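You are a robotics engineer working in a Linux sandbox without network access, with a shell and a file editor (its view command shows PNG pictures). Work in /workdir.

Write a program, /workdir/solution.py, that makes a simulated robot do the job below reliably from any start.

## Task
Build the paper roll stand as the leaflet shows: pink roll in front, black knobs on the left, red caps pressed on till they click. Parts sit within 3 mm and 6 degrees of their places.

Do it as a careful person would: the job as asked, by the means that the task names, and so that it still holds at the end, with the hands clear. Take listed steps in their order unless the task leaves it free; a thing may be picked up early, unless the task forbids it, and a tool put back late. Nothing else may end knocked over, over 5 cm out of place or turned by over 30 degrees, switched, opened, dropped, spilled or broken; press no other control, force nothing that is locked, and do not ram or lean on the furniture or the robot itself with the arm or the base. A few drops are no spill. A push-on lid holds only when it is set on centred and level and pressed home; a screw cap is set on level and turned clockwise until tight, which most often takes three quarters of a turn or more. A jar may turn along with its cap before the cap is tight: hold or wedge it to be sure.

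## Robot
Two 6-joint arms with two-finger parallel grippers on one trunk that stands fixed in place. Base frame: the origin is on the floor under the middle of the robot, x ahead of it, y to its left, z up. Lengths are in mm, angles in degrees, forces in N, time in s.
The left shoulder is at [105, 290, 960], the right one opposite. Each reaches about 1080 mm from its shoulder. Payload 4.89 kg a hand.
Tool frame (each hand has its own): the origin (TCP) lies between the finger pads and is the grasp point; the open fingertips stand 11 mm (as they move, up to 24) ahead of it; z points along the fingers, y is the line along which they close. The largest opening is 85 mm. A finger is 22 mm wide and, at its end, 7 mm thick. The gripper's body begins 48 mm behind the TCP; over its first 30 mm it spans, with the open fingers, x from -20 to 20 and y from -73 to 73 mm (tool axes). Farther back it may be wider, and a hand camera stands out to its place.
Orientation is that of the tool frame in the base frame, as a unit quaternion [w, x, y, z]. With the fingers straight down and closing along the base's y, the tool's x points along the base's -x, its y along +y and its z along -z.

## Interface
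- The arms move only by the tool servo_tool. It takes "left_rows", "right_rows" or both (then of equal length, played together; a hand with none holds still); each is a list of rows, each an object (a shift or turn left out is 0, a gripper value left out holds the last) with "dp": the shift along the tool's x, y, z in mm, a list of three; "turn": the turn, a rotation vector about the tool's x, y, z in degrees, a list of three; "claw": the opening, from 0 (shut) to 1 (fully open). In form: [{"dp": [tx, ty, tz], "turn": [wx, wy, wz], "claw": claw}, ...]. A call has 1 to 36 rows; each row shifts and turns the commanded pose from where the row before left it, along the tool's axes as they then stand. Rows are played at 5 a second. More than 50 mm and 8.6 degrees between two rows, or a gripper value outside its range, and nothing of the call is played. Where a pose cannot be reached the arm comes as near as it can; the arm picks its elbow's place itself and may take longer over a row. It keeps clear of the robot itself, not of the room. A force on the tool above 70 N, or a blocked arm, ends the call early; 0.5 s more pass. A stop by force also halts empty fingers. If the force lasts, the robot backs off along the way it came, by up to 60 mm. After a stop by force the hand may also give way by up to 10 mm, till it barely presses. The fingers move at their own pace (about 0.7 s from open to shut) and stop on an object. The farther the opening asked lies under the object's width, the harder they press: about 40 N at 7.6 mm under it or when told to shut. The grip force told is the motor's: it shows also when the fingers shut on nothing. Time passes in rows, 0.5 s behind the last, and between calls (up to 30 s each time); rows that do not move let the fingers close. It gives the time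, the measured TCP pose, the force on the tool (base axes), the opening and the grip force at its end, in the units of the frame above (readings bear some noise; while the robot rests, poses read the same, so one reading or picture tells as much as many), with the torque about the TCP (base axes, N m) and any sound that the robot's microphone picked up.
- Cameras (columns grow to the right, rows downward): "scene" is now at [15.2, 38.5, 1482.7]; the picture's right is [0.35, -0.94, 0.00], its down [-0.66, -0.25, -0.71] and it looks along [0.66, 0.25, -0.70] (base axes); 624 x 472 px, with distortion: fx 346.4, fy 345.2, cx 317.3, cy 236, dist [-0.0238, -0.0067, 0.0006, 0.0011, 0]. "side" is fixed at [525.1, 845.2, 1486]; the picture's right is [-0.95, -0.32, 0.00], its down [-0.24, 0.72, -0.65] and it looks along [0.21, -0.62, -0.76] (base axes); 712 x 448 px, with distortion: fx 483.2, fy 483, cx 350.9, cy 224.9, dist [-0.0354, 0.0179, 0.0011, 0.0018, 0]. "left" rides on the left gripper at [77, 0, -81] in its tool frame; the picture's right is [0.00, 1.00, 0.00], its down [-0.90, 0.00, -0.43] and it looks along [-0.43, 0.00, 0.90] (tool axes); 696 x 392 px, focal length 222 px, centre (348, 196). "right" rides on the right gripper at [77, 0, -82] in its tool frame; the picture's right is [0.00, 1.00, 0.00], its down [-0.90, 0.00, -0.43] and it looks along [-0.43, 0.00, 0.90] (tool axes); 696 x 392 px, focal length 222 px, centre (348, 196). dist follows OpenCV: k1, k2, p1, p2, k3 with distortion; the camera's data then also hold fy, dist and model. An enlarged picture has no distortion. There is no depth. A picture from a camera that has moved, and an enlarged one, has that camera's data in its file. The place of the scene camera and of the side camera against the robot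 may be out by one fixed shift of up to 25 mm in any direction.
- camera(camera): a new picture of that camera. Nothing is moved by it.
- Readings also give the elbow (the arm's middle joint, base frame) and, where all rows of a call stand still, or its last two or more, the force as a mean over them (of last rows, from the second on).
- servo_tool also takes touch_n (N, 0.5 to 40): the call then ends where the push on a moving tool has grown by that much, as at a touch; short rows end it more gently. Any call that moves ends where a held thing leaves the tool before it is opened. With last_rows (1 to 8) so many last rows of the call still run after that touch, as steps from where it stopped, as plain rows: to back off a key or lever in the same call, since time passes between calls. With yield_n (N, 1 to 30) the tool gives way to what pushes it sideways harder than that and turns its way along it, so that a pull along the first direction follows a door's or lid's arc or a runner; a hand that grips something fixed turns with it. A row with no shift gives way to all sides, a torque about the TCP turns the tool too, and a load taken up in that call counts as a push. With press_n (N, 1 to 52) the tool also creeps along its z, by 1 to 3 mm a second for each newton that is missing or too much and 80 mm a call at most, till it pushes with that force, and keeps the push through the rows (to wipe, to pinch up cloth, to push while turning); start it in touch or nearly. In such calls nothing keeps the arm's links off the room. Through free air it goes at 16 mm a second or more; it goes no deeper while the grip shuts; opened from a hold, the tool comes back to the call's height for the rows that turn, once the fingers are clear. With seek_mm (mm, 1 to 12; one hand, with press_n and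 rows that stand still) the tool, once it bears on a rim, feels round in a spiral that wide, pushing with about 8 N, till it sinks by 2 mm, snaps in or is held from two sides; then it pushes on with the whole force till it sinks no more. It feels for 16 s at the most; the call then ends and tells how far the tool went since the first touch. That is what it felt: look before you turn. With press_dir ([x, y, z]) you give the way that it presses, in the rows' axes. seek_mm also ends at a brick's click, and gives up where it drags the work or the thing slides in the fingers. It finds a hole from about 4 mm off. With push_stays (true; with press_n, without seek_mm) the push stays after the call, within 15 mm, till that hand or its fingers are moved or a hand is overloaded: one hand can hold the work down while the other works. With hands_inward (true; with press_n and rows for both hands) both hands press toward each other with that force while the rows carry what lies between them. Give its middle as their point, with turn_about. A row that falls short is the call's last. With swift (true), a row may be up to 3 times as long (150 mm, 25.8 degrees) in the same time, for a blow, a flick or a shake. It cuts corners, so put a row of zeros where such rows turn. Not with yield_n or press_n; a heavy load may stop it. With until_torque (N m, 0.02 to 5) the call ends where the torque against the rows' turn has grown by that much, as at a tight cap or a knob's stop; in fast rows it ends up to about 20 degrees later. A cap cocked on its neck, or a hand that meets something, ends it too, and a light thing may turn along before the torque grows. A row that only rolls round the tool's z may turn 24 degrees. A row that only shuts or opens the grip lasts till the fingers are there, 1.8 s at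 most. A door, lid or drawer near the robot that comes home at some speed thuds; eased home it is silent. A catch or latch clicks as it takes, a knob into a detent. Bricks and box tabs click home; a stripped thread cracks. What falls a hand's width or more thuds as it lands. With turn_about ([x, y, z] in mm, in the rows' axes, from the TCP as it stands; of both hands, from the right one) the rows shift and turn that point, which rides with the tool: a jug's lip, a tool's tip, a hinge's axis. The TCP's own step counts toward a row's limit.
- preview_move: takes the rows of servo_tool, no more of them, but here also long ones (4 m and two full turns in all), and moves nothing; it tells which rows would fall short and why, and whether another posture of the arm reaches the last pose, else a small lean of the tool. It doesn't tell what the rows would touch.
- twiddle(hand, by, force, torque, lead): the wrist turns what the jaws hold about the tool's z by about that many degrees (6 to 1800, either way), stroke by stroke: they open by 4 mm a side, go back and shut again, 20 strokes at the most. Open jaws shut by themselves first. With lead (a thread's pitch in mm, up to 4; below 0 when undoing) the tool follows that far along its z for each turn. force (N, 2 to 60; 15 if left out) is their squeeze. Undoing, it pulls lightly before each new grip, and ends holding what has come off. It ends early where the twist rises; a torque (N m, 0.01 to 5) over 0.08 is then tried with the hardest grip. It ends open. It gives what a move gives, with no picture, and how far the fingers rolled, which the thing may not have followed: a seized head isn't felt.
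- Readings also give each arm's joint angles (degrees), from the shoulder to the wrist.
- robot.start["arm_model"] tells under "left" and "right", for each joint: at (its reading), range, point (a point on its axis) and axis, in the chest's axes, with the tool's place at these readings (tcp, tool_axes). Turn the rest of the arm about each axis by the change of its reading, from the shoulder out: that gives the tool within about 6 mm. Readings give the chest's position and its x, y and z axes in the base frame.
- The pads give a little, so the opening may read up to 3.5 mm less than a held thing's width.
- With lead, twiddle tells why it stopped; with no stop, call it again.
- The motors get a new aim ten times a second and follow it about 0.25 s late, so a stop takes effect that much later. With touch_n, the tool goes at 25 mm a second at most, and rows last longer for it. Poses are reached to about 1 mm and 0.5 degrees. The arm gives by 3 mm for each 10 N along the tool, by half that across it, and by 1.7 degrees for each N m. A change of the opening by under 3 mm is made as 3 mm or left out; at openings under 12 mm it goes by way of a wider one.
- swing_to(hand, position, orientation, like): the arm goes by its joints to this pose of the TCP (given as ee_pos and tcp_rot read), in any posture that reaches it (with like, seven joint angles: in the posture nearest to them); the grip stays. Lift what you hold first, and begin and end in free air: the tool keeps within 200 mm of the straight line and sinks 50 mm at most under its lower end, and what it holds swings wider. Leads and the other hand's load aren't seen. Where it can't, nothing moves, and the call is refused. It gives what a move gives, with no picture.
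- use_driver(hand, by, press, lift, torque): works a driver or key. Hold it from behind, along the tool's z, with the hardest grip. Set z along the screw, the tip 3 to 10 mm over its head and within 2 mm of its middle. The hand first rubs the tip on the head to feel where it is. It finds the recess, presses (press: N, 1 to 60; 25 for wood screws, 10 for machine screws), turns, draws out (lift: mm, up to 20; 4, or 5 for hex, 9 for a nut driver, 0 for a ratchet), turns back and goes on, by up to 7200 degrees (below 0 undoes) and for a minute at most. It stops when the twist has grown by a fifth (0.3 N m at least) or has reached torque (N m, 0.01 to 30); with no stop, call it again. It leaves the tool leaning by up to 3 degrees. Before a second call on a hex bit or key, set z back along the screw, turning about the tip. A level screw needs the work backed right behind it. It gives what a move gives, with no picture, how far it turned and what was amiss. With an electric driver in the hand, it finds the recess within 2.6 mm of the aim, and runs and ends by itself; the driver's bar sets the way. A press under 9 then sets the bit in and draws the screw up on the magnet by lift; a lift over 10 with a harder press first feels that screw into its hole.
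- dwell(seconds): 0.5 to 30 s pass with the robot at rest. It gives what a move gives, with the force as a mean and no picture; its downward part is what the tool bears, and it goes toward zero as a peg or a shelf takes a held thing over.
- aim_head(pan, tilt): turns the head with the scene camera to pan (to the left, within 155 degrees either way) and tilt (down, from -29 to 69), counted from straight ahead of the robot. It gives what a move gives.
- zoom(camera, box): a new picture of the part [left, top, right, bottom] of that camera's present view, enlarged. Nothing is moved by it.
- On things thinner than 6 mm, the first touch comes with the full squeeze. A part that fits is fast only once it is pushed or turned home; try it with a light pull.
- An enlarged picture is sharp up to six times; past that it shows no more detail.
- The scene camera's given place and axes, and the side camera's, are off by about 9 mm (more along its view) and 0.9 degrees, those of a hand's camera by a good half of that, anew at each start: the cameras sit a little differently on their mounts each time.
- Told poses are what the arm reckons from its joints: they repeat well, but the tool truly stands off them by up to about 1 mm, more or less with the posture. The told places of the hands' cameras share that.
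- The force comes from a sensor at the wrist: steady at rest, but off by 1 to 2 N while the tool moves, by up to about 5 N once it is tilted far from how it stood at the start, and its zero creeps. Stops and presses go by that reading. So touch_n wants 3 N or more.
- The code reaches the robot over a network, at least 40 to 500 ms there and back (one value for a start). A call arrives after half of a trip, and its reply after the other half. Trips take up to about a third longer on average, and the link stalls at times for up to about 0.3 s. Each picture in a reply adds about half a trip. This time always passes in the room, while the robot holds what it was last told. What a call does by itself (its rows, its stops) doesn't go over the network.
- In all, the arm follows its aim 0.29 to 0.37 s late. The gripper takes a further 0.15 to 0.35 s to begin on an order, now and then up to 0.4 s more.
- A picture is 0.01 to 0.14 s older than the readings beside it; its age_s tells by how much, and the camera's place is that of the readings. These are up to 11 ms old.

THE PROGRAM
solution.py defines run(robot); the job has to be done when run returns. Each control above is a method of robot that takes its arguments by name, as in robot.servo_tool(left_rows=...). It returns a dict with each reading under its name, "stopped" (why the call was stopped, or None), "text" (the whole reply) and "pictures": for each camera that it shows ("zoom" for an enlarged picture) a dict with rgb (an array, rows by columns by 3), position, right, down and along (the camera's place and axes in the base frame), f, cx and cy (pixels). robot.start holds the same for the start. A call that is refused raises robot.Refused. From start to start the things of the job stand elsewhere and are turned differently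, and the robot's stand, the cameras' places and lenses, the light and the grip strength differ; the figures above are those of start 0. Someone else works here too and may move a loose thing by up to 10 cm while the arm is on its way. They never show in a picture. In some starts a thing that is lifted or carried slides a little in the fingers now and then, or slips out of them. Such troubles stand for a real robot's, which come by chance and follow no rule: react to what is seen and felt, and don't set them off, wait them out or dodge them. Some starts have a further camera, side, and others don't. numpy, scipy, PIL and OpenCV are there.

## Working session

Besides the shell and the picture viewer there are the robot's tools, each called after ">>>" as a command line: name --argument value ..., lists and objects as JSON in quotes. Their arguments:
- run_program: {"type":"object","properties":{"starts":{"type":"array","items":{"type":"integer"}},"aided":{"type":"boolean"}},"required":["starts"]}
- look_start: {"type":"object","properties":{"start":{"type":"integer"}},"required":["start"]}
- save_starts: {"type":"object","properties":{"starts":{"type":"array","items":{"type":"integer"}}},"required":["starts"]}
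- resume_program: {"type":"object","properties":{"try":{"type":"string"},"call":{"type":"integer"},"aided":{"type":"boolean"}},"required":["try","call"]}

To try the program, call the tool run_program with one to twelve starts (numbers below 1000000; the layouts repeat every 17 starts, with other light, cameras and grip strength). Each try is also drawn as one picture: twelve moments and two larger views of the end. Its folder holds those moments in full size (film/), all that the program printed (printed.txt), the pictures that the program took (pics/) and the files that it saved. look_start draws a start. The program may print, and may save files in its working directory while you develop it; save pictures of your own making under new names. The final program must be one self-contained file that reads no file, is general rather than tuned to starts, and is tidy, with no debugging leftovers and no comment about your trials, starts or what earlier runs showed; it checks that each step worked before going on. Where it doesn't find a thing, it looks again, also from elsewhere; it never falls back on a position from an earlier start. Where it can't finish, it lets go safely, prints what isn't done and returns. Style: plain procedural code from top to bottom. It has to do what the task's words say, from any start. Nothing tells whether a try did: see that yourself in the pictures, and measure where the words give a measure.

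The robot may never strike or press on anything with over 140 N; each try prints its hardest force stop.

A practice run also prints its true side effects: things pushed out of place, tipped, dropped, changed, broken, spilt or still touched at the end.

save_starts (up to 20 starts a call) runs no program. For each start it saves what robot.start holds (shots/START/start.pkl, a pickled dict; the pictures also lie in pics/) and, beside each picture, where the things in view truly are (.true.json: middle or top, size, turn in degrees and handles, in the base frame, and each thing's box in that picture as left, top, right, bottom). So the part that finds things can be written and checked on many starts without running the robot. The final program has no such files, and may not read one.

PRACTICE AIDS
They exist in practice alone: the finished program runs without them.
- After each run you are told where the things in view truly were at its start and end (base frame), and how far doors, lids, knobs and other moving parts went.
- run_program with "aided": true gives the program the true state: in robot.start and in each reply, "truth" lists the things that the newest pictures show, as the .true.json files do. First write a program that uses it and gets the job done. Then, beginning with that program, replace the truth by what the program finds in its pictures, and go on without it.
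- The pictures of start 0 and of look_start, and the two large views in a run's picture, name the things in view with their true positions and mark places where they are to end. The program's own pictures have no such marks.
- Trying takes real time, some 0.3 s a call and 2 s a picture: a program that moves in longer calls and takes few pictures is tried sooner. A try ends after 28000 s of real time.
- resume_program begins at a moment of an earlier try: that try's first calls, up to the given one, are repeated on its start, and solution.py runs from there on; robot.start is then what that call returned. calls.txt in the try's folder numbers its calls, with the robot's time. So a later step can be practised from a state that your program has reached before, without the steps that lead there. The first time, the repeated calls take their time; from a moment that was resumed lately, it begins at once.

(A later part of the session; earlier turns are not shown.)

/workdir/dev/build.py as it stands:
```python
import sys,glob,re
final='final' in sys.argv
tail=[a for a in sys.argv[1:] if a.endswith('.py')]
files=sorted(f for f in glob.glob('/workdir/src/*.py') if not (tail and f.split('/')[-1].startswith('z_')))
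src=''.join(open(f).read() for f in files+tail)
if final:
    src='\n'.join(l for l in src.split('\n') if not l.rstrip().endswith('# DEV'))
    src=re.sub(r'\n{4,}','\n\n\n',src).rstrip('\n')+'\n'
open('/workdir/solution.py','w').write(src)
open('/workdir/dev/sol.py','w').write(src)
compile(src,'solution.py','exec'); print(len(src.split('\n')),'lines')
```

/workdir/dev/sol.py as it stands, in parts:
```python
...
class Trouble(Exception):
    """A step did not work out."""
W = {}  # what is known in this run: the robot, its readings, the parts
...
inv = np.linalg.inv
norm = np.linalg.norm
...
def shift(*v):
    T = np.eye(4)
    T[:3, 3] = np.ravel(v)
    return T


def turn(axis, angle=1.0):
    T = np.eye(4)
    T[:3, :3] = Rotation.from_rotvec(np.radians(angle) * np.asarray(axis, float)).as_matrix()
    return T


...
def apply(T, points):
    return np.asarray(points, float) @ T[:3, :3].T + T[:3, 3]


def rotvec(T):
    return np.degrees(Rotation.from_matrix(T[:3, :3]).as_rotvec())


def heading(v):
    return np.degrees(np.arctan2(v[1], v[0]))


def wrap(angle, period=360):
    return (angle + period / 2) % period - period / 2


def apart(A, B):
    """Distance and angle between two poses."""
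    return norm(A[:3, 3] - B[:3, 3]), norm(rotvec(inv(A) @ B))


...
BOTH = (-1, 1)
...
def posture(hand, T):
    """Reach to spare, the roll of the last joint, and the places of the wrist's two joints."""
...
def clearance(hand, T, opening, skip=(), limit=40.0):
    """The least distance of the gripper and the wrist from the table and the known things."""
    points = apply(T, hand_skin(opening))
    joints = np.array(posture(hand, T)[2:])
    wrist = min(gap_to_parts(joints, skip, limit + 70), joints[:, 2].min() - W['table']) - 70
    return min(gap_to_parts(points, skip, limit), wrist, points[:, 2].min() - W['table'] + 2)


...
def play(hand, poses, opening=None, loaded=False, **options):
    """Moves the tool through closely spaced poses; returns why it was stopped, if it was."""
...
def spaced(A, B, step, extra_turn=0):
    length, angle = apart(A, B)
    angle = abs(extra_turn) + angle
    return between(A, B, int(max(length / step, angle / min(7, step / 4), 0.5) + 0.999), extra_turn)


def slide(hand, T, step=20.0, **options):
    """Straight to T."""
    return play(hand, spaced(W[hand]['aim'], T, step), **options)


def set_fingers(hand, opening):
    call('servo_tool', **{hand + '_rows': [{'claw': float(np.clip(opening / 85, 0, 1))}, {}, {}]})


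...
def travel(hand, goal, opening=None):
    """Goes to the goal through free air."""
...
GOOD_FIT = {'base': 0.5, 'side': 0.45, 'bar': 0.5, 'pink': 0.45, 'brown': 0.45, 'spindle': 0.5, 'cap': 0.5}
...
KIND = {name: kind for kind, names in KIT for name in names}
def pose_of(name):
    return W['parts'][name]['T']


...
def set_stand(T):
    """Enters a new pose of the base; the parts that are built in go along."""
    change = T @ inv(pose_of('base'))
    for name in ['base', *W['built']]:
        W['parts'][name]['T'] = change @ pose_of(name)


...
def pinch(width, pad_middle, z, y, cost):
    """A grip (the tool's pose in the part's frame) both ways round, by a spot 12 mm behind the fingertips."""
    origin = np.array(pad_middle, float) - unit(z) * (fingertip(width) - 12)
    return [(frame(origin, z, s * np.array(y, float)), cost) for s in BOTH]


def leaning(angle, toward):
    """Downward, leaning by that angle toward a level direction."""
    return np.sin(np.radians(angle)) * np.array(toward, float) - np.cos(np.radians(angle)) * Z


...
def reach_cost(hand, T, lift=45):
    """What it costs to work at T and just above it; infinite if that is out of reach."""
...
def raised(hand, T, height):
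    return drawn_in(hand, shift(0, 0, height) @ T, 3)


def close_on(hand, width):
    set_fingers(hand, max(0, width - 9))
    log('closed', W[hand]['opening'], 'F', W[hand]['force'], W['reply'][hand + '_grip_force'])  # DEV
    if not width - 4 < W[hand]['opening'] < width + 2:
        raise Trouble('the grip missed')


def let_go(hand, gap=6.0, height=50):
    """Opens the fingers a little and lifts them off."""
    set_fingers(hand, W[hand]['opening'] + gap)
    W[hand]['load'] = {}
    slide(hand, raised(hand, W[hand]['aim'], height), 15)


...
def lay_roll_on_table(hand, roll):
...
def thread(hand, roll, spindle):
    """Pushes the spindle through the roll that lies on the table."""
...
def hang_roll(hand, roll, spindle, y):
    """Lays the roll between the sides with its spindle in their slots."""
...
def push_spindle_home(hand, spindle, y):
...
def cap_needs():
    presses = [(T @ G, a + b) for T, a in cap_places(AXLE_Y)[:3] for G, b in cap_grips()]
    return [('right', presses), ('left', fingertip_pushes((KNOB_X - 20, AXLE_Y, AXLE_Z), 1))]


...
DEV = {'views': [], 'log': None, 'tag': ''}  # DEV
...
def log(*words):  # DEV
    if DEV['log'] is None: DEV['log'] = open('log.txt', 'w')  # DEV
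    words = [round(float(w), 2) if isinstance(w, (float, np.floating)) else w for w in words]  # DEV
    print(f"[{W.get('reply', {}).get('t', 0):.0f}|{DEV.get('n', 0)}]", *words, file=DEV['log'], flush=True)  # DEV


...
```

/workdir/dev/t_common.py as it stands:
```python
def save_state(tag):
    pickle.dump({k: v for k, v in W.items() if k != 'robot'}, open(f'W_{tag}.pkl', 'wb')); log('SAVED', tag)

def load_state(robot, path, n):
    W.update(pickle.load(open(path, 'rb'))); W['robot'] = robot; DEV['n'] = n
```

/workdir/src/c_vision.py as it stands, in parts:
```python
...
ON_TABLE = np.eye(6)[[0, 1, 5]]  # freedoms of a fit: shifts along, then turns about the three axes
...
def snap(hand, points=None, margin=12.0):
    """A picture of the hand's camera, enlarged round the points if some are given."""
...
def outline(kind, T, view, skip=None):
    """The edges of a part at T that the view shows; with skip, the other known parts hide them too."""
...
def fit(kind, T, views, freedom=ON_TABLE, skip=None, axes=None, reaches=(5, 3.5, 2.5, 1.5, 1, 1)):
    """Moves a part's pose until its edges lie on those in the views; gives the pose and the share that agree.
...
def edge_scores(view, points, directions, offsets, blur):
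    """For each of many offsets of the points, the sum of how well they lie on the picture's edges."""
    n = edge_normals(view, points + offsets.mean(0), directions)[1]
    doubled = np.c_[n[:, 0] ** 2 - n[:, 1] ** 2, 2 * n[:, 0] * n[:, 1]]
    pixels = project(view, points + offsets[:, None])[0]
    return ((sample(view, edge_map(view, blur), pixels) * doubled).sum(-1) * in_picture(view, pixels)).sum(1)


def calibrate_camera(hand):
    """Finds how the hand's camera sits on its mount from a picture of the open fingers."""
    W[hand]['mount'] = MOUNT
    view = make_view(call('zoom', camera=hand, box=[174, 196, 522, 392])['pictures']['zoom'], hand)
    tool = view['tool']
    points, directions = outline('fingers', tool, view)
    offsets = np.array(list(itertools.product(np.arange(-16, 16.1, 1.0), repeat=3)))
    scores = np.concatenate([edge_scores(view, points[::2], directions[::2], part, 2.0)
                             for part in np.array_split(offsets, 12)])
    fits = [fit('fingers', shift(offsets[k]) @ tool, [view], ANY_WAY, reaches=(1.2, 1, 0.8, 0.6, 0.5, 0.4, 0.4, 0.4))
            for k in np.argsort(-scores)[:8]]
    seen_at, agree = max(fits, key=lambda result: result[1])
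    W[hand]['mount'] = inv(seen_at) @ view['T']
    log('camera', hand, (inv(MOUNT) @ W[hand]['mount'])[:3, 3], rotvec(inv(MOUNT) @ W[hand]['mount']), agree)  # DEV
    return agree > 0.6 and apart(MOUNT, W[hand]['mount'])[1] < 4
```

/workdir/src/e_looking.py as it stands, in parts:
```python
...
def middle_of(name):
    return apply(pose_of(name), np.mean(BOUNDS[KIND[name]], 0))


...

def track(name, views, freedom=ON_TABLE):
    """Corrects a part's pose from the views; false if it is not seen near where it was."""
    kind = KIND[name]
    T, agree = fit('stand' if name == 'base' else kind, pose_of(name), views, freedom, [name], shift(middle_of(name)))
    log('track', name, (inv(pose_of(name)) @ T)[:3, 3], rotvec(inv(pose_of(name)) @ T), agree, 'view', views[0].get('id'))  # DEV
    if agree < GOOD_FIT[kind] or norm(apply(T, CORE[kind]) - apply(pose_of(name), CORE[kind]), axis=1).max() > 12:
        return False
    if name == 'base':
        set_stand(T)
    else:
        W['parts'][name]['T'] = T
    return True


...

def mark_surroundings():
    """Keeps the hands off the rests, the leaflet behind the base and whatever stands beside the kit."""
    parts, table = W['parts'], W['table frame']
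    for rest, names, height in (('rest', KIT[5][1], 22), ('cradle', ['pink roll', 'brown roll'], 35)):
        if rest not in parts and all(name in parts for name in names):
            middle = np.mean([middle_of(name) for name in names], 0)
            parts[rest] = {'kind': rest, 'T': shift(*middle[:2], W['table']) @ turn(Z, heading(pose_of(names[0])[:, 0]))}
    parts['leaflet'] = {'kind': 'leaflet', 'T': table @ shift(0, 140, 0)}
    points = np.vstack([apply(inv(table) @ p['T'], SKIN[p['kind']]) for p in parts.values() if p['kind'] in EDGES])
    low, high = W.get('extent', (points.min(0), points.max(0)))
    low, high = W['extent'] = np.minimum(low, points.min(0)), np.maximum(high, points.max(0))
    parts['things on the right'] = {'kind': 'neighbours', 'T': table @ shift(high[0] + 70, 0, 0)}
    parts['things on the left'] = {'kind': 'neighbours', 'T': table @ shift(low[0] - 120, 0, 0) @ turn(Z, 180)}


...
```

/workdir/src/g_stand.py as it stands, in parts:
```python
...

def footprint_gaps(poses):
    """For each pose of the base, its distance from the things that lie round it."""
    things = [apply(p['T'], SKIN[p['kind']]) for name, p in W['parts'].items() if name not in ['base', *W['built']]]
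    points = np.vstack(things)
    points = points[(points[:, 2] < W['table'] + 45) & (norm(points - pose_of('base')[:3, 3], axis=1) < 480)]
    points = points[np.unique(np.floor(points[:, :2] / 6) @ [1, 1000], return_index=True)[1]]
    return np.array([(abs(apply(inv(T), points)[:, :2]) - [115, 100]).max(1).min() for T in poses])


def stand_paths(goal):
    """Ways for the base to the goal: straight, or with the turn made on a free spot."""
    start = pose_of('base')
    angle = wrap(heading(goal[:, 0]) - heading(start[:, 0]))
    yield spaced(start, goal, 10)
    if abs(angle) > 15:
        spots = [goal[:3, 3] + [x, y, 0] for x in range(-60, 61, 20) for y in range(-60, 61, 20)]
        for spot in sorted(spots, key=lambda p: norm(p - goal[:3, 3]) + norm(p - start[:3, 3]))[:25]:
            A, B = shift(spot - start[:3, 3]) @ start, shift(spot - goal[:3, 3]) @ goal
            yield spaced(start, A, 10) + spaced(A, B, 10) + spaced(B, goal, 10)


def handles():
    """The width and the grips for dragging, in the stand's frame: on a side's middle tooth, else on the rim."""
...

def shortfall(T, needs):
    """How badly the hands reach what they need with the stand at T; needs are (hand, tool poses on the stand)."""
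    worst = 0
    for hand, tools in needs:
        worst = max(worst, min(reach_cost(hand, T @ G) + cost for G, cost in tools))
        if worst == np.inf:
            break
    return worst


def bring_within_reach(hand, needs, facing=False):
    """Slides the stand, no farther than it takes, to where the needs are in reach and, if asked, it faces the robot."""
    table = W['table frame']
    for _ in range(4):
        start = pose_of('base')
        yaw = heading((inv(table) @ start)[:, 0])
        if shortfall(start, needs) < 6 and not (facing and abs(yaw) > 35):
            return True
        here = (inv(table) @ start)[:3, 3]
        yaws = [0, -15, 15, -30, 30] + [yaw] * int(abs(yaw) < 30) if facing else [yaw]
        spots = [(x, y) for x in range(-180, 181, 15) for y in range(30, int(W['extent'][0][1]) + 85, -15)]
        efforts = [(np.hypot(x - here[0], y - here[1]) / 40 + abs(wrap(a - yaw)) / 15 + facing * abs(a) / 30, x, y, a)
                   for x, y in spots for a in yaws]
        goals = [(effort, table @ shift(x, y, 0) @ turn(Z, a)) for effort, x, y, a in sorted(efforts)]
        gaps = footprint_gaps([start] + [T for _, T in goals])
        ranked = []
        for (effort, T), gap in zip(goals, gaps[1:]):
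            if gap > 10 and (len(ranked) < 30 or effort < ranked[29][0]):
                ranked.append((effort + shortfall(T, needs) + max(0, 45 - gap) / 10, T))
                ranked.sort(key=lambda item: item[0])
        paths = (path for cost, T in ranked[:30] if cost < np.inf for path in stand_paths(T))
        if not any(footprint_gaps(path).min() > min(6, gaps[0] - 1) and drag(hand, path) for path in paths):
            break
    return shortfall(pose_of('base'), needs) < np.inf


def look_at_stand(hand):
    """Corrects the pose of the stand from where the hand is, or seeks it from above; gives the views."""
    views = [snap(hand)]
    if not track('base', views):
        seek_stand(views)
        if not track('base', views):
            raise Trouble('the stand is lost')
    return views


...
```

>>> resume_program --try "009_start17" --call 72

```text
start 17: the program crashed; ended at 202 s after 24 calls; force stops 0; side effects: none; picture: runs/011_start17/film.png
truly, at the start (base frame, mm): roll stand base middle [820.0, 215.0, 752.0], turned -91.0 degrees; slotted side middle [798.0, 38.0, 787.0], turned -98.0 degrees; notched bar middle [661.0, 184.0, 751.0], turned -91.0 degrees; slotted side middle [732.0, -10.0, 787.0], turned -90.0 degrees; notched bar middle [692.0, 220.0, 751.0], turned -90.0 degrees; pink bag paper roll middle [880.0, 499.0, 775.0], turned -114.0 degrees; spindle middle [652.0, 503.0, 762.0], turned 9.0 degrees; brown bag paper roll middle [849.0, 431.0, 775.0], turned -114.0 degrees; spindle middle [699.0, 511.0, 762.0], turned -170.0 degrees; spindle cap middle [680.0, -65.0, 751.0], turned -75.0 degrees; spindle cap middle [860.0, -48.0, 751.0], turned 64.0 degrees; spindle rest middle [675.0, 507.0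, 751.0], turned 10.0 degrees; blue sleeve middle [667.0, -245.0, 774.0], turned -90.0 degrees; pink sleeve middle [755.0, -245.0, 774.0], turned -90.0 degrees; plain tube middle [667.0, -330.0, 787.0], turned -90.0 degrees
truly, at the end (base frame, mm): roll stand base middle [789.0, 221.0, 752.0], turned -37.0 degrees; slotted side middle [724.0, 270.0, 798.0], turned -37.0 degrees; notched bar middle [832.0, 278.0, 794.0], turned -37.0 degrees; slotted side middle [858.0, 169.0, 810.0], turned -37.0 degrees; notched bar middle [747.0, 164.0, 794.0], turned -37.0 degrees; pink bag paper roll middle [880.0, 499.0, 775.0], turned -114.0 degrees; spindle middle [652.0, 503.0, 762.0], turned 9.0 degrees; brown bag paper roll middle [849.0, 431.0, 775.0], turned -114.0 degrees; spindle middle [699.0, 511.0, 762.0], turned -170.0 degrees; spindle cap middle [680.0, -65.0, 751.0], turned -75.0 degrees; spindle cap middle [860.0, -48.0, 751.0], turned 64.0 degrees; paper roll stand leaflet middle [1077.0, 161.0, 873.0], turned -96.0 degrees; roll cradle middle [865.0, 465.0, 750.0], turned -114.0 degrees; plain tube middle [667.0, -330.0, 787.0], turned -90.0 degrees; spindle rest middle [675.0, 507.0, 751.0], turned 10.0 degrees; blue sleeve middle [667.0, -245.0, 774.0], turned -90.0 degrees
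[152|72] drag [820.8  215.48] -91.16 -> [750.8  170.48] -91.16 grip [ 83.    -0.   105.68] [ 0.  0. -1.] 0.4
[154|74] track base [0.3  0.08 0.  ] [ 0.    0.   -0.02] 0.86 view 0
[159|76]     left {'touch_n': 6} [819.3 132.2 844.8] F [-0.1  0.8  0. ] w 55.3 
[161|77] closed 51.1 F [-1.2  1.   2. ] 36.6
[164|78]    dragging [11.6  5.3  2.2] [0.19, -0.05, -0.8] 51.1 5.5 1.71
[172|83] track base [-4.47  2.69  0.  ] [-0.    0.   -1.33] 0.87 view 1
[172|83] drag [760.4  179.23] -93.47 -> [760.4  179.23] -3.47 grip [ 83.    -0.   105.68] [-0. -0. -1.] 0.39
[175|85] track base [-0.07 -0.09  0.  ] [-0.    0.   -0.03] 0.87 view 2
[180|87]     left {'touch_n': 6} [755.   96.3 845.1] F [-0.5  0.4  0.1] w 55.3 
[182|88] closed 50.7 F [-2.   0.5  2.5] 39.9
[185|89]    dragging [-2.8 -0.6 -0.2] [-0.04, -0.23, -1.11] 52.4 1.41 2.04
[189|90]    dragging [-1.2 -2.4 -0.4] [-0.33, 0.05, -0.96] 54.3 1.34 1.81
[194|91]    dragging [ 0.7 -8.9  1.2] [-0.46, -0.19, -0.38] 45.6 3.33 1.42
[202|96] track base [ 0.56 -0.5   0.  ] [ 0.    0.   -0.24] 0.11 view 3
[202|96] seek stand [38.37 35.89  0.  ] [  0.    0.  -32.3] [(0.29), (0.21), (0.24), (0.22), (0.29), (0.21)]
[202|96] track base [ 0.58 -0.57  0.  ] [ 0.    0.   -0.31] 0.12 view 3

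Traceback (most recent call last):
  File "solution.py", line 1474, in run
    drag(hand, spaced(st,st@turn(Z,90),10))
    ~~~~^^^^^^^^^^^^^^^^^^^^^^^^^^^^^^^^^^^
  File "solution.py", line 1199, in drag
    look_at_stand(hand)
    ~~~~~~~~~~~~~^^^^^^
  File "solution.py", line 1245, in look_at_stand
    raise Trouble('the stand is lost')
<run_path>.Trouble: the stand is lost
```

View /workdir/runs/011_start17/film.png

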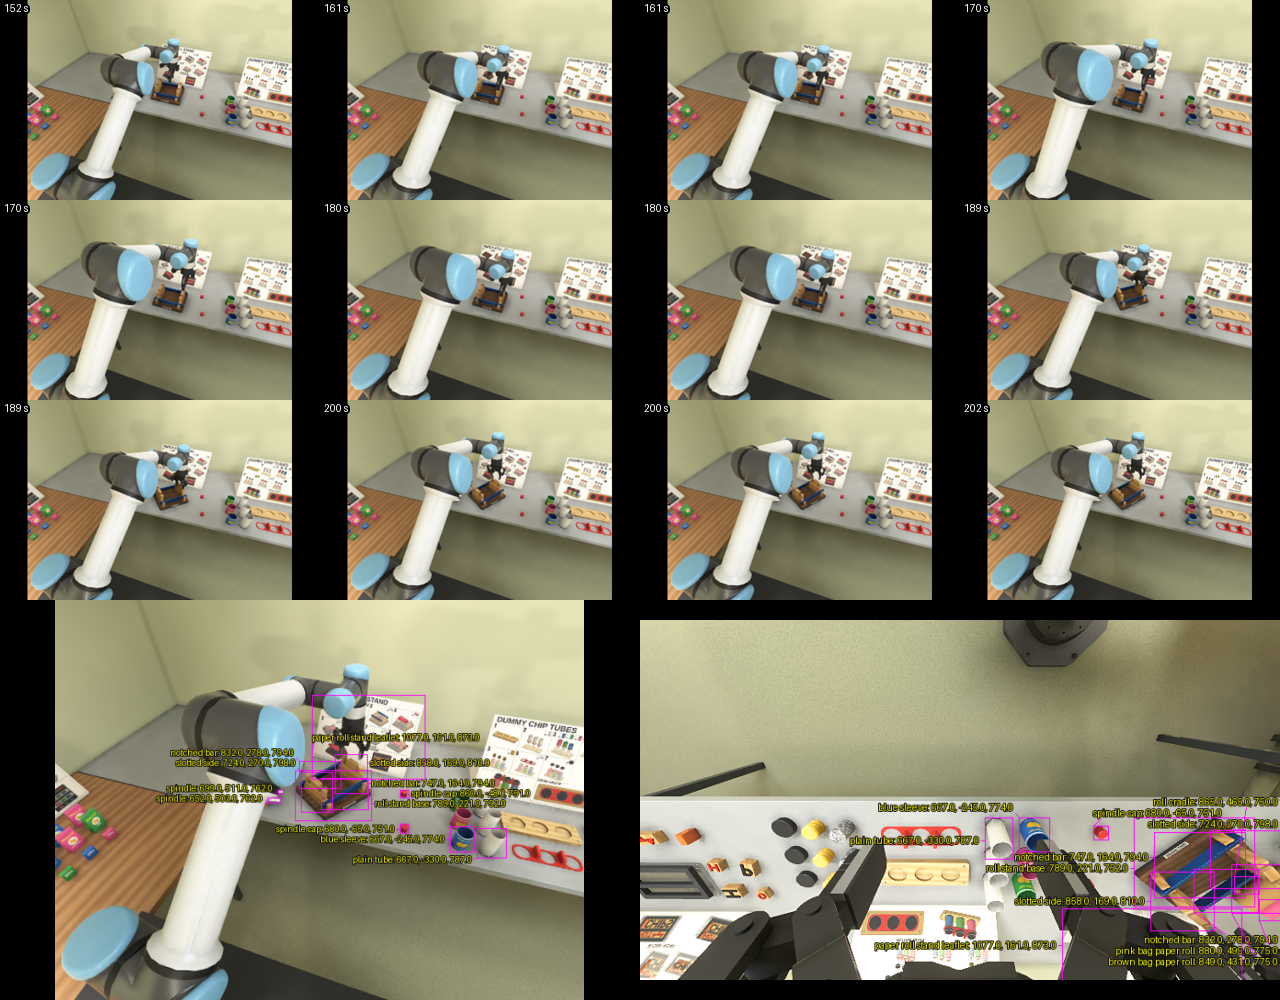

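```bash
cd /workdir; python - <<'E'
s=open('src/g_stand.py').read()
old=s[s.index("def stand_paths("):s.index("def shortfall(")]
new='''def handles(angle):
    """Holds for moving the stand, in its frame: (tool pose, cost, opening, width to shut on or None).

    To slide it, the fingers pinch a bar or the rim.  A pinch does not bear the twist that turning takes,
    so for that the open fingers straddle a bar at a slant, like a fork.
    """
    bars = [inv(pose_of('base')) @ pose_of(name) for name in W['built'] if KIND[name] == 'bar']
    if angle:
        slant = turn(Z, np.sign(angle) * (90 - FORK_SLANT - 5))
        return [(shift(T[:3, 3] + [x, 0, 0]) @ slant @ G, abs(x) / 30, 60, None) for T in bars for x in (0, -12, 12)
                for G, _ in pinch(60, (0, 0, 9), -Z, Y, 0)]
    if bars:
        return [(T @ G, cost, 24, 12) for T in bars for lean in (0, -20, 20) for x in (0, -30, 30)
                for G, cost in pinch(12, (x, 0, 11), leaning(lean, X), Y, abs(lean) / 10 + abs(x) / 30)]
    return [(G, cost, 32, 21.5) for s in BOTH for lean in (0, -15, 15) for y in (0, -45, 45) for G, cost in
            pinch(21.5, (104.2 * s, y, 24.5 + abs(lean) / 7), leaning(lean, Y), X, abs(lean) / 8 + abs(y) / 20)]


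def choose_handle(hand, start, goal, angle):
    path = [start] + spaced(start, goal, 25)
    options = []
    for G, cost, opening, width in handles(angle):
        if abs(np.diff([posture(hand, T @ G)[1] for T in path])).max() < 90:
            options.append((cost + max(reach_cost(hand, T @ G) for T in path), G, opening, width))
    for cost, G, opening, width in sorted(options, key=lambda option: option[0]):
        if cost < np.inf and clearance(hand, pose_of('base') @ G, opening, (), 8) > 0.5:
            return G, opening, width
    return None


def drag(hand, to=None, angle=0):
    """Slides the stand's middle to a place, or turns the stand about its middle."""
    def goal():
        return pose_of('base') @ turn(Z, angle) if angle else shift(to - pose_of('base')[:3, 3]) @ pose_of('base')

    for _ in range(3):
        start = pose_of('base')
        handle = choose_handle(hand, start, goal(), angle)
        if handle is None:
            raise Trouble('there is no hold on the stand')
        G, opening, width = handle
        log('drag', start[:2, 3], heading(start[:, 0]), '->', to, angle, 'grip', G[:3, 3], G[:3, 2])  # DEV
        travel(hand, raised(hand, start @ G, 75), 60)
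        look_at_stand(hand)
        if apart(start, pose_of('base'))[0] < 6:
            break
    grip = pose_of('base') @ G
    slide(hand, raised(hand, grip, 40), opening=opening)
    if slide(hand, grip, 5, touch_n=6) and apart(W[hand]['T'], grip)[0] > 3:
        raise Trouble('the fingers met something on their way to the stand')
    if width:
        close_on(hand, width)
    else:
        G = G @ turn(Z, -np.sign(angle) * 5)
    poses = [T @ G for T in spaced(pose_of('base'), goal(), 10)]
    for first in range(0, len(poses), 12):
        stopped = play(hand, poses[first:first + 12], loaded=True)
        log('   dragging', W[hand]['force'], W['reply'][hand + '_wrist_torque'], W[hand]['opening'], *apart(W[hand]['T'], W[hand]['aim']))  # DEV
        if stopped or norm(W[hand]['force']) > 35:
            break
    pose = W[hand]['T'] @ inv(G)
    set_stand(shift(*pose[:2, 3], W['table']) @ turn(Z, heading(pose[:, 0])))
    play(hand, [W[hand]['T'] @ turn(Z, np.sign(angle) * 5)], loaded=True)
    let_go(hand, 12 if width else 0, 75)
    set_fingers(hand, 60)
    look_at_stand(hand)


def stand_moves(hand, goal):
    """Free moves that take the stand to the goal: a slide, a turn and a slide, as far as they are needed."""
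    start = pose_of('base')
    angle = wrap(heading(goal[:, 0]) - heading(start[:, 0]))
    spots = [start[:3, 3]] + [goal[:3, 3] + [x, y, 0] for x in range(-60, 61, 20) for y in range(-60, 61, 20)]
    spots.sort(key=lambda p: 1.5 * norm(p - goal[:3, 3]) + norm(p - start[:3, 3]))
    least = min(6, footprint_gaps([start])[0] - 1)
    for spot in spots[:30] if abs(angle) > 3 else [goal[:3, 3]]:
        A, B = shift(spot - start[:3, 3]) @ start, shift(spot - goal[:3, 3]) @ goal
        legs = [(start, A, 0, least), (A, B, angle, 18), (B, goal, 0, 6)]
        legs = [leg for leg in legs if max(apart(*leg[:2])) > 3]
        if all(footprint_gaps(spaced(a, b, 12)).min() > gap and choose_handle(hand, a, b, turning)
               for a, b, turning, gap in legs):
            return [(b[:3, 3], turning) for a, b, turning, gap in legs]
    return None


'''
s=s.replace(old,new)
s=s.replace("def footprint_gaps","FORK_SLANT = 31  # between a bar and the line of the fingers when both touch it\n\n\ndef footprint_gaps")
old=s[s.index("        paths = (path for cost"):s.index("    return shortfall(pose_of('base'), needs) < np.inf")]
new='''        moves = next(filter(None, (stand_moves(hand, T) for cost, T in ranked[:30] if cost < np.inf)), None)
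        if moves is None:
            break
        for to, angle in moves:
            drag(hand, to, angle)
'''
s=s.replace(old,new)
open('src/g_stand.py','w').write(s)
E
cat > dev/t_drag.py <<'E'
def run(robot):
    load_state(robot, '/workdir/runs/009_start17/W.pkl', 72)
    hand='left'
    try:
        drag(hand, pose_of('base')[:3,3]+[-70,-45,0])
        drag(hand, angle=90)
        drag(hand, pose_of('base')[:3,3]+[50,0,0])
        drag(hand, pose_of('base')[:3,3]+[-60,0,0])
        drag(hand, angle=-90)
    finally:
        print(''.join(l for l in open('log.txt') if 'touch_n' not in l and 'closed' not in l)[-2000:])
E
python dev/build.py dev/t_common.py dev/t_drag.py
```

```text
1504 lines
```

>>> resume_program --try "009_start17" --call 72

```text
start 17: the program ran to its end; ended at 265 s after 56 calls; force stops 0; side effects: none; picture: runs/012_start17/film.png
truly, at the start (base frame, mm): roll stand base middle [820.0, 215.0, 752.0], turned -91.0 degrees; slotted side middle [798.0, 38.0, 787.0], turned -98.0 degrees; notched bar middle [661.0, 184.0, 751.0], turned -91.0 degrees; slotted side middle [732.0, -10.0, 787.0], turned -90.0 degrees; notched bar middle [692.0, 220.0, 751.0], turned -90.0 degrees; pink bag paper roll middle [880.0, 499.0, 775.0], turned -114.0 degrees; spindle middle [652.0, 503.0, 762.0], turned 9.0 degrees; brown bag paper roll middle [849.0, 431.0, 775.0], turned -114.0 degrees; spindle middle [699.0, 511.0, 762.0], turned -170.0 degrees; spindle cap middle [680.0, -65.0, 751.0], turned -75.0 degrees; spindle cap middle [860.0, -48.0, 751.0], turned 64.0 degrees; spindle rest middle [675.0, 507.0, 751.0], turned 10.0 degrees; blue sleeve middle [667.0, -245.0, 774.0], turned -90.0 degrees; pink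 sleeve middle [755.0, -245.0, 774.0], turned -90.0 degrees; plain tube middle [667.0, -330.0, 787.0], turned -90.0 degrees
truly, at the end (base frame, mm): roll stand base middle [744.0, 175.0, 752.0], turned -133.0 degrees; slotted side middle [801.0, 236.0, 797.0], turned -133.0 degrees; notched bar middle [795.0, 127.0, 786.0], turned -134.0 degrees; slotted side middle [687.0, 115.0, 797.0], turned -133.0 degrees; notched bar middle [692.0, 224.0, 786.0], turned -133.0 degrees; pink bag paper roll middle [880.0, 499.0, 775.0], turned -114.0 degrees; brown bag paper roll middle [849.0, 431.0, 775.0], turned -114.0 degrees; spindle middle [699.0, 511.0, 762.0], turned -170.0 degrees; spindle cap middle [680.0, -65.0, 751.0], turned -75.0 degrees; spindle cap middle [860.0, -48.0, 751.0], turned 64.0 degrees; paper roll stand leaflet middle [1077.0, 161.0, 873.0], turned -96.0 degrees; roll cradle middle [865.0, 465.0, 750.0], turned -114.0 degrees; pink sleeve middle [755.0, -245.0, 774.0], turned -90.0 degrees; green sleeve middle [843.0, -245.0, 774.0], turned -90.0 degrees; plain tube middle [667.0, -330.0, 787.0], turned -90.0 degrees; blue sleeve middle [667.0, -245.0, 774.0], turned -90.0 degrees
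] [0.   0.   0.14] 0.74 view 1
[173|83] drag [755.65 175.87] -90.27 -> None 90 grip [ 0.   71.   50.69] [ 0.  0. -1.]
[176|85] track base [-0.32  0.01  0.  ] [ 0.    0.   -0.01] 0.74 view 2
[185|88]    dragging [ 1.  -2.4 -0.7] [-0.18, -0.09, -1.39] 61.2 0.87 2.19
[187|89]     left {} [804.1 227.3 791. ] F [ 0.8 -0.4  1.5] w 60.0 stopped in row 7 (left hand): the held thing left the tool; the commanded pose is now the measured one
[187|89]    dragging [ 0.8 -0.4  1.5] [0.04, 0.17, -1.28] 60.0 0.0 0.0
[188|90]     left {} [803.9 227.5 791.1] F [-0.1  0.1  0. ] w 60.4 stopped in row 3 (left hand): the held thing left the tool; the commanded pose is now the measured one
[194|94] track base [ 2.51 -0.18  0.  ] [ 0.   0.  -0.5] 0.56 view 3
[194|94] drag [754.63 176.08] -46.64 -> [804.63 176.08 739.44] 0 grip [ -0.   -71.    58.34] [ 0.  0. -1.]
[198|96] track base [ 2.19 -0.06  0.  ] [ 0.    0.   -0.05] 0.59 view 4
[207|100]    dragging [-14.3   0.7   2.1] [-0.08, 0.05, 0.36] 12.0 5.03 0.74
[215|105] track base [ 0.84 -0.08  0.  ] [0.   0.   0.47] 0.86 view 5
[215|105] drag [799.37 174.84] -45.58 -> [739.37 174.84 739.44] 0 grip [  0.   -71.    58.34] [ 0.  0. -1.]
[217|107] track base [ 0.4 -0.3  0. ] [0.   0.   0.06] 0.85 view 6
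[227|111]    dragging [11.7  0.5 -0.2] [-0.13, -0.08, -0.4] 12.0 3.34 0.87
[235|116] track base [1.03 0.23 0.  ] [ 0.    0.   -0.45] 0.82 view 7
[235|116] drag [744.66 173.98] -46.6 -> None -90 grip [-0.   71.   50.69] [ 0.  0. -1.]
[241|118] track base [-0.25  0.42  0.  ] [0.   0.   0.02] 0.72 view 8
[250|121]    dragging [-0.3  0.  -1. ] [-0.06, 0.0, 0.2] 60.4 1.46 0.41
[254|122]    dragging [ 0.3  0.5 -0.5] [-0.1, 0.0, 0.03] 61.2 1.51 0.17
[258|123]    dragging [0.3 1.2 0.4] [-0.05, -0.07, 1.39] 60.0 1.78 2.51
[259|124]     left {} [790.  123.2 790.6] F [0.2 1.1 0.3] w 60.0 stopped in row 3 (left hand): the held thing left the tool; the commanded pose is now the measured one
[265|128] track base [-4.71  0.42  0.  ] [0.  0.  0.7] 0.81 view 9
```

```bash
cd /workdir; python - <<'E'
s=open('src/g_stand.py').read()
old=s[s.index("    poses = [T @ G for T in spaced(pose_of('base'), goal(), 10)]"):s.index("    pose = W[hand]['T'] @ inv(G)")]
new='''    end = goal() @ turn(Z, 3 * np.sign(angle))
    poses = [T @ G for T in spaced(pose_of('base'), end, 10)]
    for _ in range(25):
        batch, poses = poses[:12], poses[12:]
        if play(hand, batch, loaded=True):
            poses = batch[np.argmin([sum(apart(T, W[hand]['T'])) for T in batch]) + 1:] + poses
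        log('   dragging', W[hand]['force'], W['reply'][hand + '_wrist_torque'], W[hand]['opening'], *apart(W[hand]['T'], W[hand]['aim']))  # DEV
        if not poses or norm(W[hand]['force']) > 35:
            break
'''
s=s.replace(old,new)
s=s.replace("""    play(hand, [W[hand]['T'] @ turn(Z, np.sign(angle) * 5)], loaded=True)
""","""    eased = W[hand]['T'] @ turn(Z, np.sign(angle) * 5)
    if play(hand, [eased], loaded=True):
        play(hand, [eased], loaded=True)
""")
old=s[s.index("def look_at_stand("):]
new='''def look_at_stand(hand):
    """Corrects the pose of the stand from where the hand is, or seeks it from above; gives the views."""
    views = [snap(hand)]
    if not track('base', views):
        raise Trouble('the stand is lost')
    return views


'''
s=s.replace(old,new)
open('src/g_stand.py','w').write(s)

s=open('src/c_vision.py').read()
s=s.replace("def calibrate_camera(",'''def fit_widely(kind, T, views, freedom, skip, axes, far=15, angle=6):
    """Like fit, but if that is in doubt, it tries shifts and turns up to these limits to start from."""
    best = fit(kind, T, views, freedom, skip, axes)
    if best[1] > 0.85:
        return best
    shifts = [row[:3] @ axes[:3, :3].T for row in freedom if row[:3].any()][:2]
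    pivots = [row[3:] @ axes[:3, :3].T for row in freedom if row[3:].any()][-1:]
    steps = np.arange(-far, far + 0.1, max(1.5, far / 40))
    offsets = np.array(list(itertools.product(steps, repeat=len(shifts)))) @ shifts
    edges = [outline(kind, T, view, skip) for view in views]
    found = []
    for a in np.arange(-angle, angle + 0.1, max(1.5, angle / 18)) if pivots else [0]:
        change = shift(axes[:3, 3]) @ turn((pivots or [Z])[0], a) @ shift(-axes[:3, 3])
        scores = np.zeros(len(offsets))
        for view, (points, directions) in zip(views, edges):
            keep = slice(None, None, 1 + len(points) // 150)
            if len(points):
                scores += edge_scores(view, apply(change, points[keep]), directions[keep] @ change[:3, :3].T, offsets, 2.5)
        found.append((scores.max(), shift(offsets[scores.argmax()]), change))
    for _, moved, turned in sorted(found, key=lambda item: -item[0])[:4]:
        trial = fit(kind, moved @ turned @ T, views, freedom, skip, moved @ axes, (3.5, 2.5, 1.5, 1, 1))
        if trial[1] > best[1] + 0.03:
            best = trial
    return best


def calibrate_camera(''')
open('src/c_vision.py','w').write(s)

s=open('src/e_looking.py').read()
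old=s[s.index("def track(name"):s.index("def mark_surroundings")]
new='''def track(name, views, freedom=ON_TABLE, far=15, angle=6):
    """Corrects a part's pose from the views; false if it is not seen near where it was."""
    kind = KIND[name]
    shape = 'stand' if name == 'base' else kind
    T, agree = fit_widely(shape, pose_of(name), views, freedom, [name], shift(middle_of(name)), far, angle)
    log('track', name, (inv(pose_of(name)) @ T)[:3, 3], rotvec(inv(pose_of(name)) @ T), agree, 'view', views[0].get('id'))  # DEV
    if agree < GOOD_FIT[kind]:
        return False
    if name == 'base':
        set_stand(T)
    else:
        W['parts'][name]['T'] = T
    return True


def track_in_hand(hand, name, views):
    """Measures how a part lies between the fingers."""
    arm, kind = W[hand], KIND[name]
    T, agree = fit_widely(kind, pose_of(name), views, np.eye(6)[[0, 2, 4]], [name], arm['T'], 15, 15)
    change = inv(arm['T']) @ T @ inv(arm['load'][name])
    log('in hand', name, change[:3, 3], rotvec(change), agree, 'view', views[0].get('id'))  # DEV
    for held in arm['load']:
        arm['load'][held] = change @ arm['load'][held]
        W['parts'][held]['T'] = arm['T'] @ arm['load'][held]
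    return agree


'''
s=s.replace(old,new)
open('src/e_looking.py','w').write(s)
E
cat > dev/t_roll.py <<'E'
def run(robot):
    load_state(robot, '/workdir/runs/009_start17/W.pkl', 72)
    hand='left'
    W['hull']=ConvexHull([(620,-80),(620,600),(950,560),(950,-80)]).equations
    try:
        bring_within_reach(hand, cap_needs(), True); save_state('a')
        for roll, spindle, y in (('pink roll','spindle 2',-34),('brown roll','spindle 1',34)):
            lay_roll_on_table(hand, roll)
            thread(hand, roll, spindle); save_state('b'+roll[0])
            hang_roll(hand, roll, spindle, y)
            push_spindle_home(hand, spindle, y); save_state('c'+roll[0])
    finally:
        pass
E
python dev/build.py dev/t_common.py dev/t_roll.py
```

```text
1514 lines
```

>>> resume_program --try "009_start17" --call 72

```text
start 17: the program ran to its end; ended at 421 s after 122 calls; force stops 0; side effects: none; picture: runs/013_start17/film.png
truly, at the start (base frame, mm): roll stand base middle [820.0, 215.0, 752.0], turned -91.0 degrees; slotted side middle [798.0, 38.0, 787.0], turned -98.0 degrees; notched bar middle [661.0, 184.0, 751.0], turned -91.0 degrees; slotted side middle [732.0, -10.0, 787.0], turned -90.0 degrees; notched bar middle [692.0, 220.0, 751.0], turned -90.0 degrees; pink bag paper roll middle [880.0, 499.0, 775.0], turned -114.0 degrees; spindle middle [652.0, 503.0, 762.0], turned 9.0 degrees; brown bag paper roll middle [849.0, 431.0, 775.0], turned -114.0 degrees; spindle middle [699.0, 511.0, 762.0], turned -170.0 degrees; spindle cap middle [680.0, -65.0, 751.0], turned -75.0 degrees; spindle cap middle [860.0, -48.0, 751.0], turned 64.0 degrees; spindle rest middle [675.0, 507.0, 751.0], turned 10.0 degrees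; blue sleeve middle [667.0, -245.0, 774.0], turned -90.0 degrees; pink sleeve middle [755.0, -245.0, 774.0], turned -90.0 degrees; plain tube middle [667.0, -330.0, 787.0], turned -90.0 degrees
truly, at the end (base frame, mm): roll stand base middle [820.0, 215.0, 752.0], turned -91.0 degrees; slotted side middle [822.0, 298.0, 797.0], turned -91.0 degrees; notched bar middle [892.0, 214.0, 786.0], turned -91.0 degrees; slotted side middle [819.0, 132.0, 797.0], turned -91.0 degrees; notched bar middle [750.0, 216.0, 786.0], turned -91.0 degrees; pink bag paper roll middle [786.0, 213.0, 824.0], turned 179.0 degrees; spindle middle [786.0, 220.0, 826.0], turned -1.0 degrees; brown bag paper roll middle [855.0, 211.0, 824.0], turned 179.0 degrees; spindle middle [855.0, 217.0, 826.0], turned -1.0 degrees; spindle cap middle [680.0, -65.0, 751.0], turned -75.0 degrees; spindle cap middle [860.0, -48.0, 751.0], turned 64.0 degrees; roll cradle middle [865.0, 465.0, 750.0], turned -114.0 degrees; spindle rest middle [676.0, 507.0, 751.0], turned 10.0 degrees; paper roll stand leaflet middle [1077.0, 161.0, 873.0], turned -96.0 degrees; plain tube middle [667.0, -330.0, 787.0], turned -90.0 degrees; blue sleeve middle [667.0, -245.0, 774.0], turned -90.0 degrees
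```

```bash
cd /workdir; cat runs/013*/log.txt | cut -c1-220
```

```text
[152|72] SAVED a
[152|72] grip pink roll 2330 2.93 [ 0.    0.   12.43] z [ 0.  0. -1.] room 5.44 8
[166|76] track pink roll [ 0.24 -0.06  0.  ] [0.   0.   0.24] 0.84 view 0
[171|78]     left {'touch_n': 6} [881.  499.8 786.1] F [-0.5  0.6 -0.2] w 61.9 
[173|79] closed 51.7 F [-0.5  0.2  0.2] 44.5
[176|80] lifted pink roll F [ 0.2  0.  -3. ] [0.03, 0.03, -0.02]
[186|84] in hand pink roll [-0.37  0.   -0.11] [ 0.    0.64 -0.  ] 0.95 view 1
[190|86]     left {'touch_n': 4} [741.8  17.6 777.5] F [-0.4  0.2 -1.4] w 51.7 stopped in row 5 (left hand): the force on the tool changed by as much as was asked
[195|89] track pink roll [-0.04 -0.97  0.  ] [ 0.   0.  -0.1] 0.89 view 2
[195|89] grip spindle 2 9 1.11 [16.    0.   16.28] z [ 0.  0. -1.] room 4.04 8
[203|93] track spindle 2 [ 0.03 -0.92  0.  ] [0.   0.   0.16] 0.68 view 3
[208|95]     left {'touch_n': 6} [639.1 577.3 777.6] F [-0.2  1.1 -0.4] w 23.9 
[210|96] closed 16.0 F [0.1 0.9 0.1] 37.9
[213|97] lifted spindle 2 F [-0.1  0.4 -1.8] [0.01, 0.01, -0.02]
[223|101] in hand spindle 2 [-0.43  0.    0.02] [ 0. -1. -0.] 0.68 view 4
[223|101] track pink roll [0. 0. 0.] [ 0.  0. -0.] 0.0 view 4
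[227|103]     left {'touch_n': 5} [497.   22.1 781.8] F [-1.5  0.6  0.1] w 15.6 
[230|105]     left {'touch_n': 5} [536.   21.  781.2] F [-0.3  0.7 -0.7] w 15.6 
[234|107]     left {'touch_n': 5} [587.   19.9 781.8] F [-0.7  0.7 -0.9] w 15.6 
[238|109]     left {'touch_n': 5} [655.7  19.  781.9] F [-0.4  1.  -0.1] w 15.6 
[245|114] track pink roll [0.8  6.68 0.  ] [0.   0.   0.47] 0.87 view 9
[245|114] track spindle 2 [-0.68  0.15  0.  ] [0.   0.   0.18] 0.63 view 9
[245|114] SAVED bp
[245|114] grip pink roll 267 0.53 [ 0.    0.   12.43] z [ 0.  0. -1.] room 8 8
[248|116] track pink roll [-0.41 -0.05  0.  ] [ 0.    0.   -0.11] 0.8 view 10
[253|118]     left {'touch_n': 6} [742.6  23.1 778.6] F [0.4 0.4 0.5] w 63.3 
[256|119] closed 50.7 F [-0.2  0.9  0.5] 44.6
[258|120] lifted pink roll F [ 0.   1.1 -2.8] [-0.14, 0.01, -0.01]
[266|124] track base [-0.1   0.55  0.  ] [0.   0.   0.03] 0.91 view 11
[266|124] in hand pink roll [-0.21 -0.   -0.12] [-0.   -0.03 -0.  ] 0.91 view 11
[274|126]     left {'touch_n': 5} [788.5 215.7 838.1] F [ 0.2  0.1 -1.8] w 50.7 stopped in row 19 (left hand): the force on the tool changed by as much as was asked
[274|126] seat pink roll [0.33 1.13 0.22]
[280|130] track base [-0.06 -0.36  0.  ] [ 0.    0.   -0.03] 0.88 view 12
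[280|130] track pink roll [ 0.54 -0.22 -0.46] [ 0.  0. -0.] 0.85 view 12
[280|130] track spindle 2 [ 1.11 -0.58 -0.47] [ 0.  0. -0.] 0.62 view 12
[286|133]     left {'touch_n': 6} [789.6 352.7 841.8] F [0.9 2.9 0. ] w 0.0 
[288|134] SAVED cp
[288|134] grip brown roll 2513 2.9 [ 0.    0.   12.43] z [ 0.  0. -1.] room 7.94 8
[298|136] track brown roll [ 0.27 -0.32  0.  ] [0.   0.   0.15] 0.82 view 13
[303|138]     left {'touch_n': 6} [849.6 431.1 786.1] F [-0.1  0.5  0.5] w 62.9 
[306|139] closed 51.7 F [0.1 0.7 0.7] 37.1
[308|140] lifted brown roll F [-0.4 -0.2 -2.7] [0.06, -0.04, -0.02]
[318|144] in hand brown roll [-0.29  0.   -0.02] [-0.    0.02 -0.  ] 0.85 view 14
[322|146]     left {'touch_n': 4} [741.6  16.8 777.4] F [-0.5  0.8  1.5] w 51.7 stopped in row 5 (left hand): the force on the tool changed by as much as was asked
[326|149] track brown roll [0.13 1.71 0.  ] [ 0.    0.   -0.14] 0.86 view 15
[326|149] grip spindle 1 9 1.03 [16.    0.   16.28] z [ 0.  0. -1.] room 3.95 8
[335|153] track spindle 1 [-0.35 -0.42  0.  ] [0.   0.   0.08] 0.65 view 16
[340|155]     left {'touch_n': 6} [686.9 585.3 777.5] F [0.  0.6 0.5] w 23.9 
[342|156] closed 16.0 F [0.  0.7 0.3] 36.5
[345|157] lifted spindle 1 F [ 0.2  0.7 -1.1] [-0.04, 0.06, 0.0]
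[355|161] in hand spindle 1 [-1.78  0.    1.44] [-0.    0.94 -0.  ] 0.69 view 17
[355|161] track brown roll [ 0. -0.  0.] [ 0.  0. -0.] 0.0 view 17
[359|163]     left {'touch_n': 5} [495.9  25.2 781.2] F [-0.1  1.1 -1.4] w 15.6 
[362|165]     left {'touch_n': 5} [535.8  24.  781.6] F [-0.4  0.8 -0.5] w 15.6 
[366|167]     left {'touch_n': 5} [587.   22.7 781.5] F [-0.9 -0.1 -1.2] w 15.6 
[370|169]     left {'touch_n': 5} [654.9  21.7 781.6] F [-0.2  0.5 -0.6] w 15.6 
[378|174] track brown roll [4.39 1.26 0.  ] [0.   0.   0.47] 0.84 view 22
[378|174] track spindle 1 [-4.63 -0.18  0.  ] [0.   0.   0.17] 0.65 view 22
[378|174] SAVED bb
[378|174] grip brown roll 235 2.52 [ 0.    2.16 12.24] z [-0.   -0.17 -0.98] room 8 2.52
[380|176] track brown roll [0.72 0.36 0.  ] [0.  0.  0.2] 0.84 view 23
[386|178]     left {'touch_n': 6} [747.3  22.8 777.7] F [-0.1  0.6  0.4] w 63.3 
[388|179] closed 51.7 F [-1.   0.8 -0.3] 43.9
[390|180] lifted brown roll F [-0.3  0.7 -3.9] [-0.1, -0.03, 0.01]
[398|184] track base [0.1 0.3 0. ] [0.   0.   0.19] 0.85 view 24
[398|184] in hand brown roll [ 0.76 -0.   -1.58] [ 0.   -1.63  0.  ] 0.77 view 24
[406|186]     left {'touch_n': 5} [857.5 213.  836.9] F [-0.1  0.2 -2. ] w 51.7 stopped in row 19 (left hand): the force on the tool changed by as much as was asked
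[406|186] seat brown roll [0.68 0.34 0.98]
[412|190] track base [-0.07 -0.05  0.  ] [ 0.    0.   -0.23] 0.85 view 25
[412|190] track brown roll [1.05 0.54 0.05] [0. 0. 0.] 0.81 view 25
[412|190] track spindle 1 [-3.36  0.63 -0.04] [0. 0. 0.] 0.83 view 25
[419|193]     left {'touch_n': 6} [857.8 350.2 841. ] F [-0.3  2.7 -0.6] w 0.0 
[421|194] SAVED cb
```

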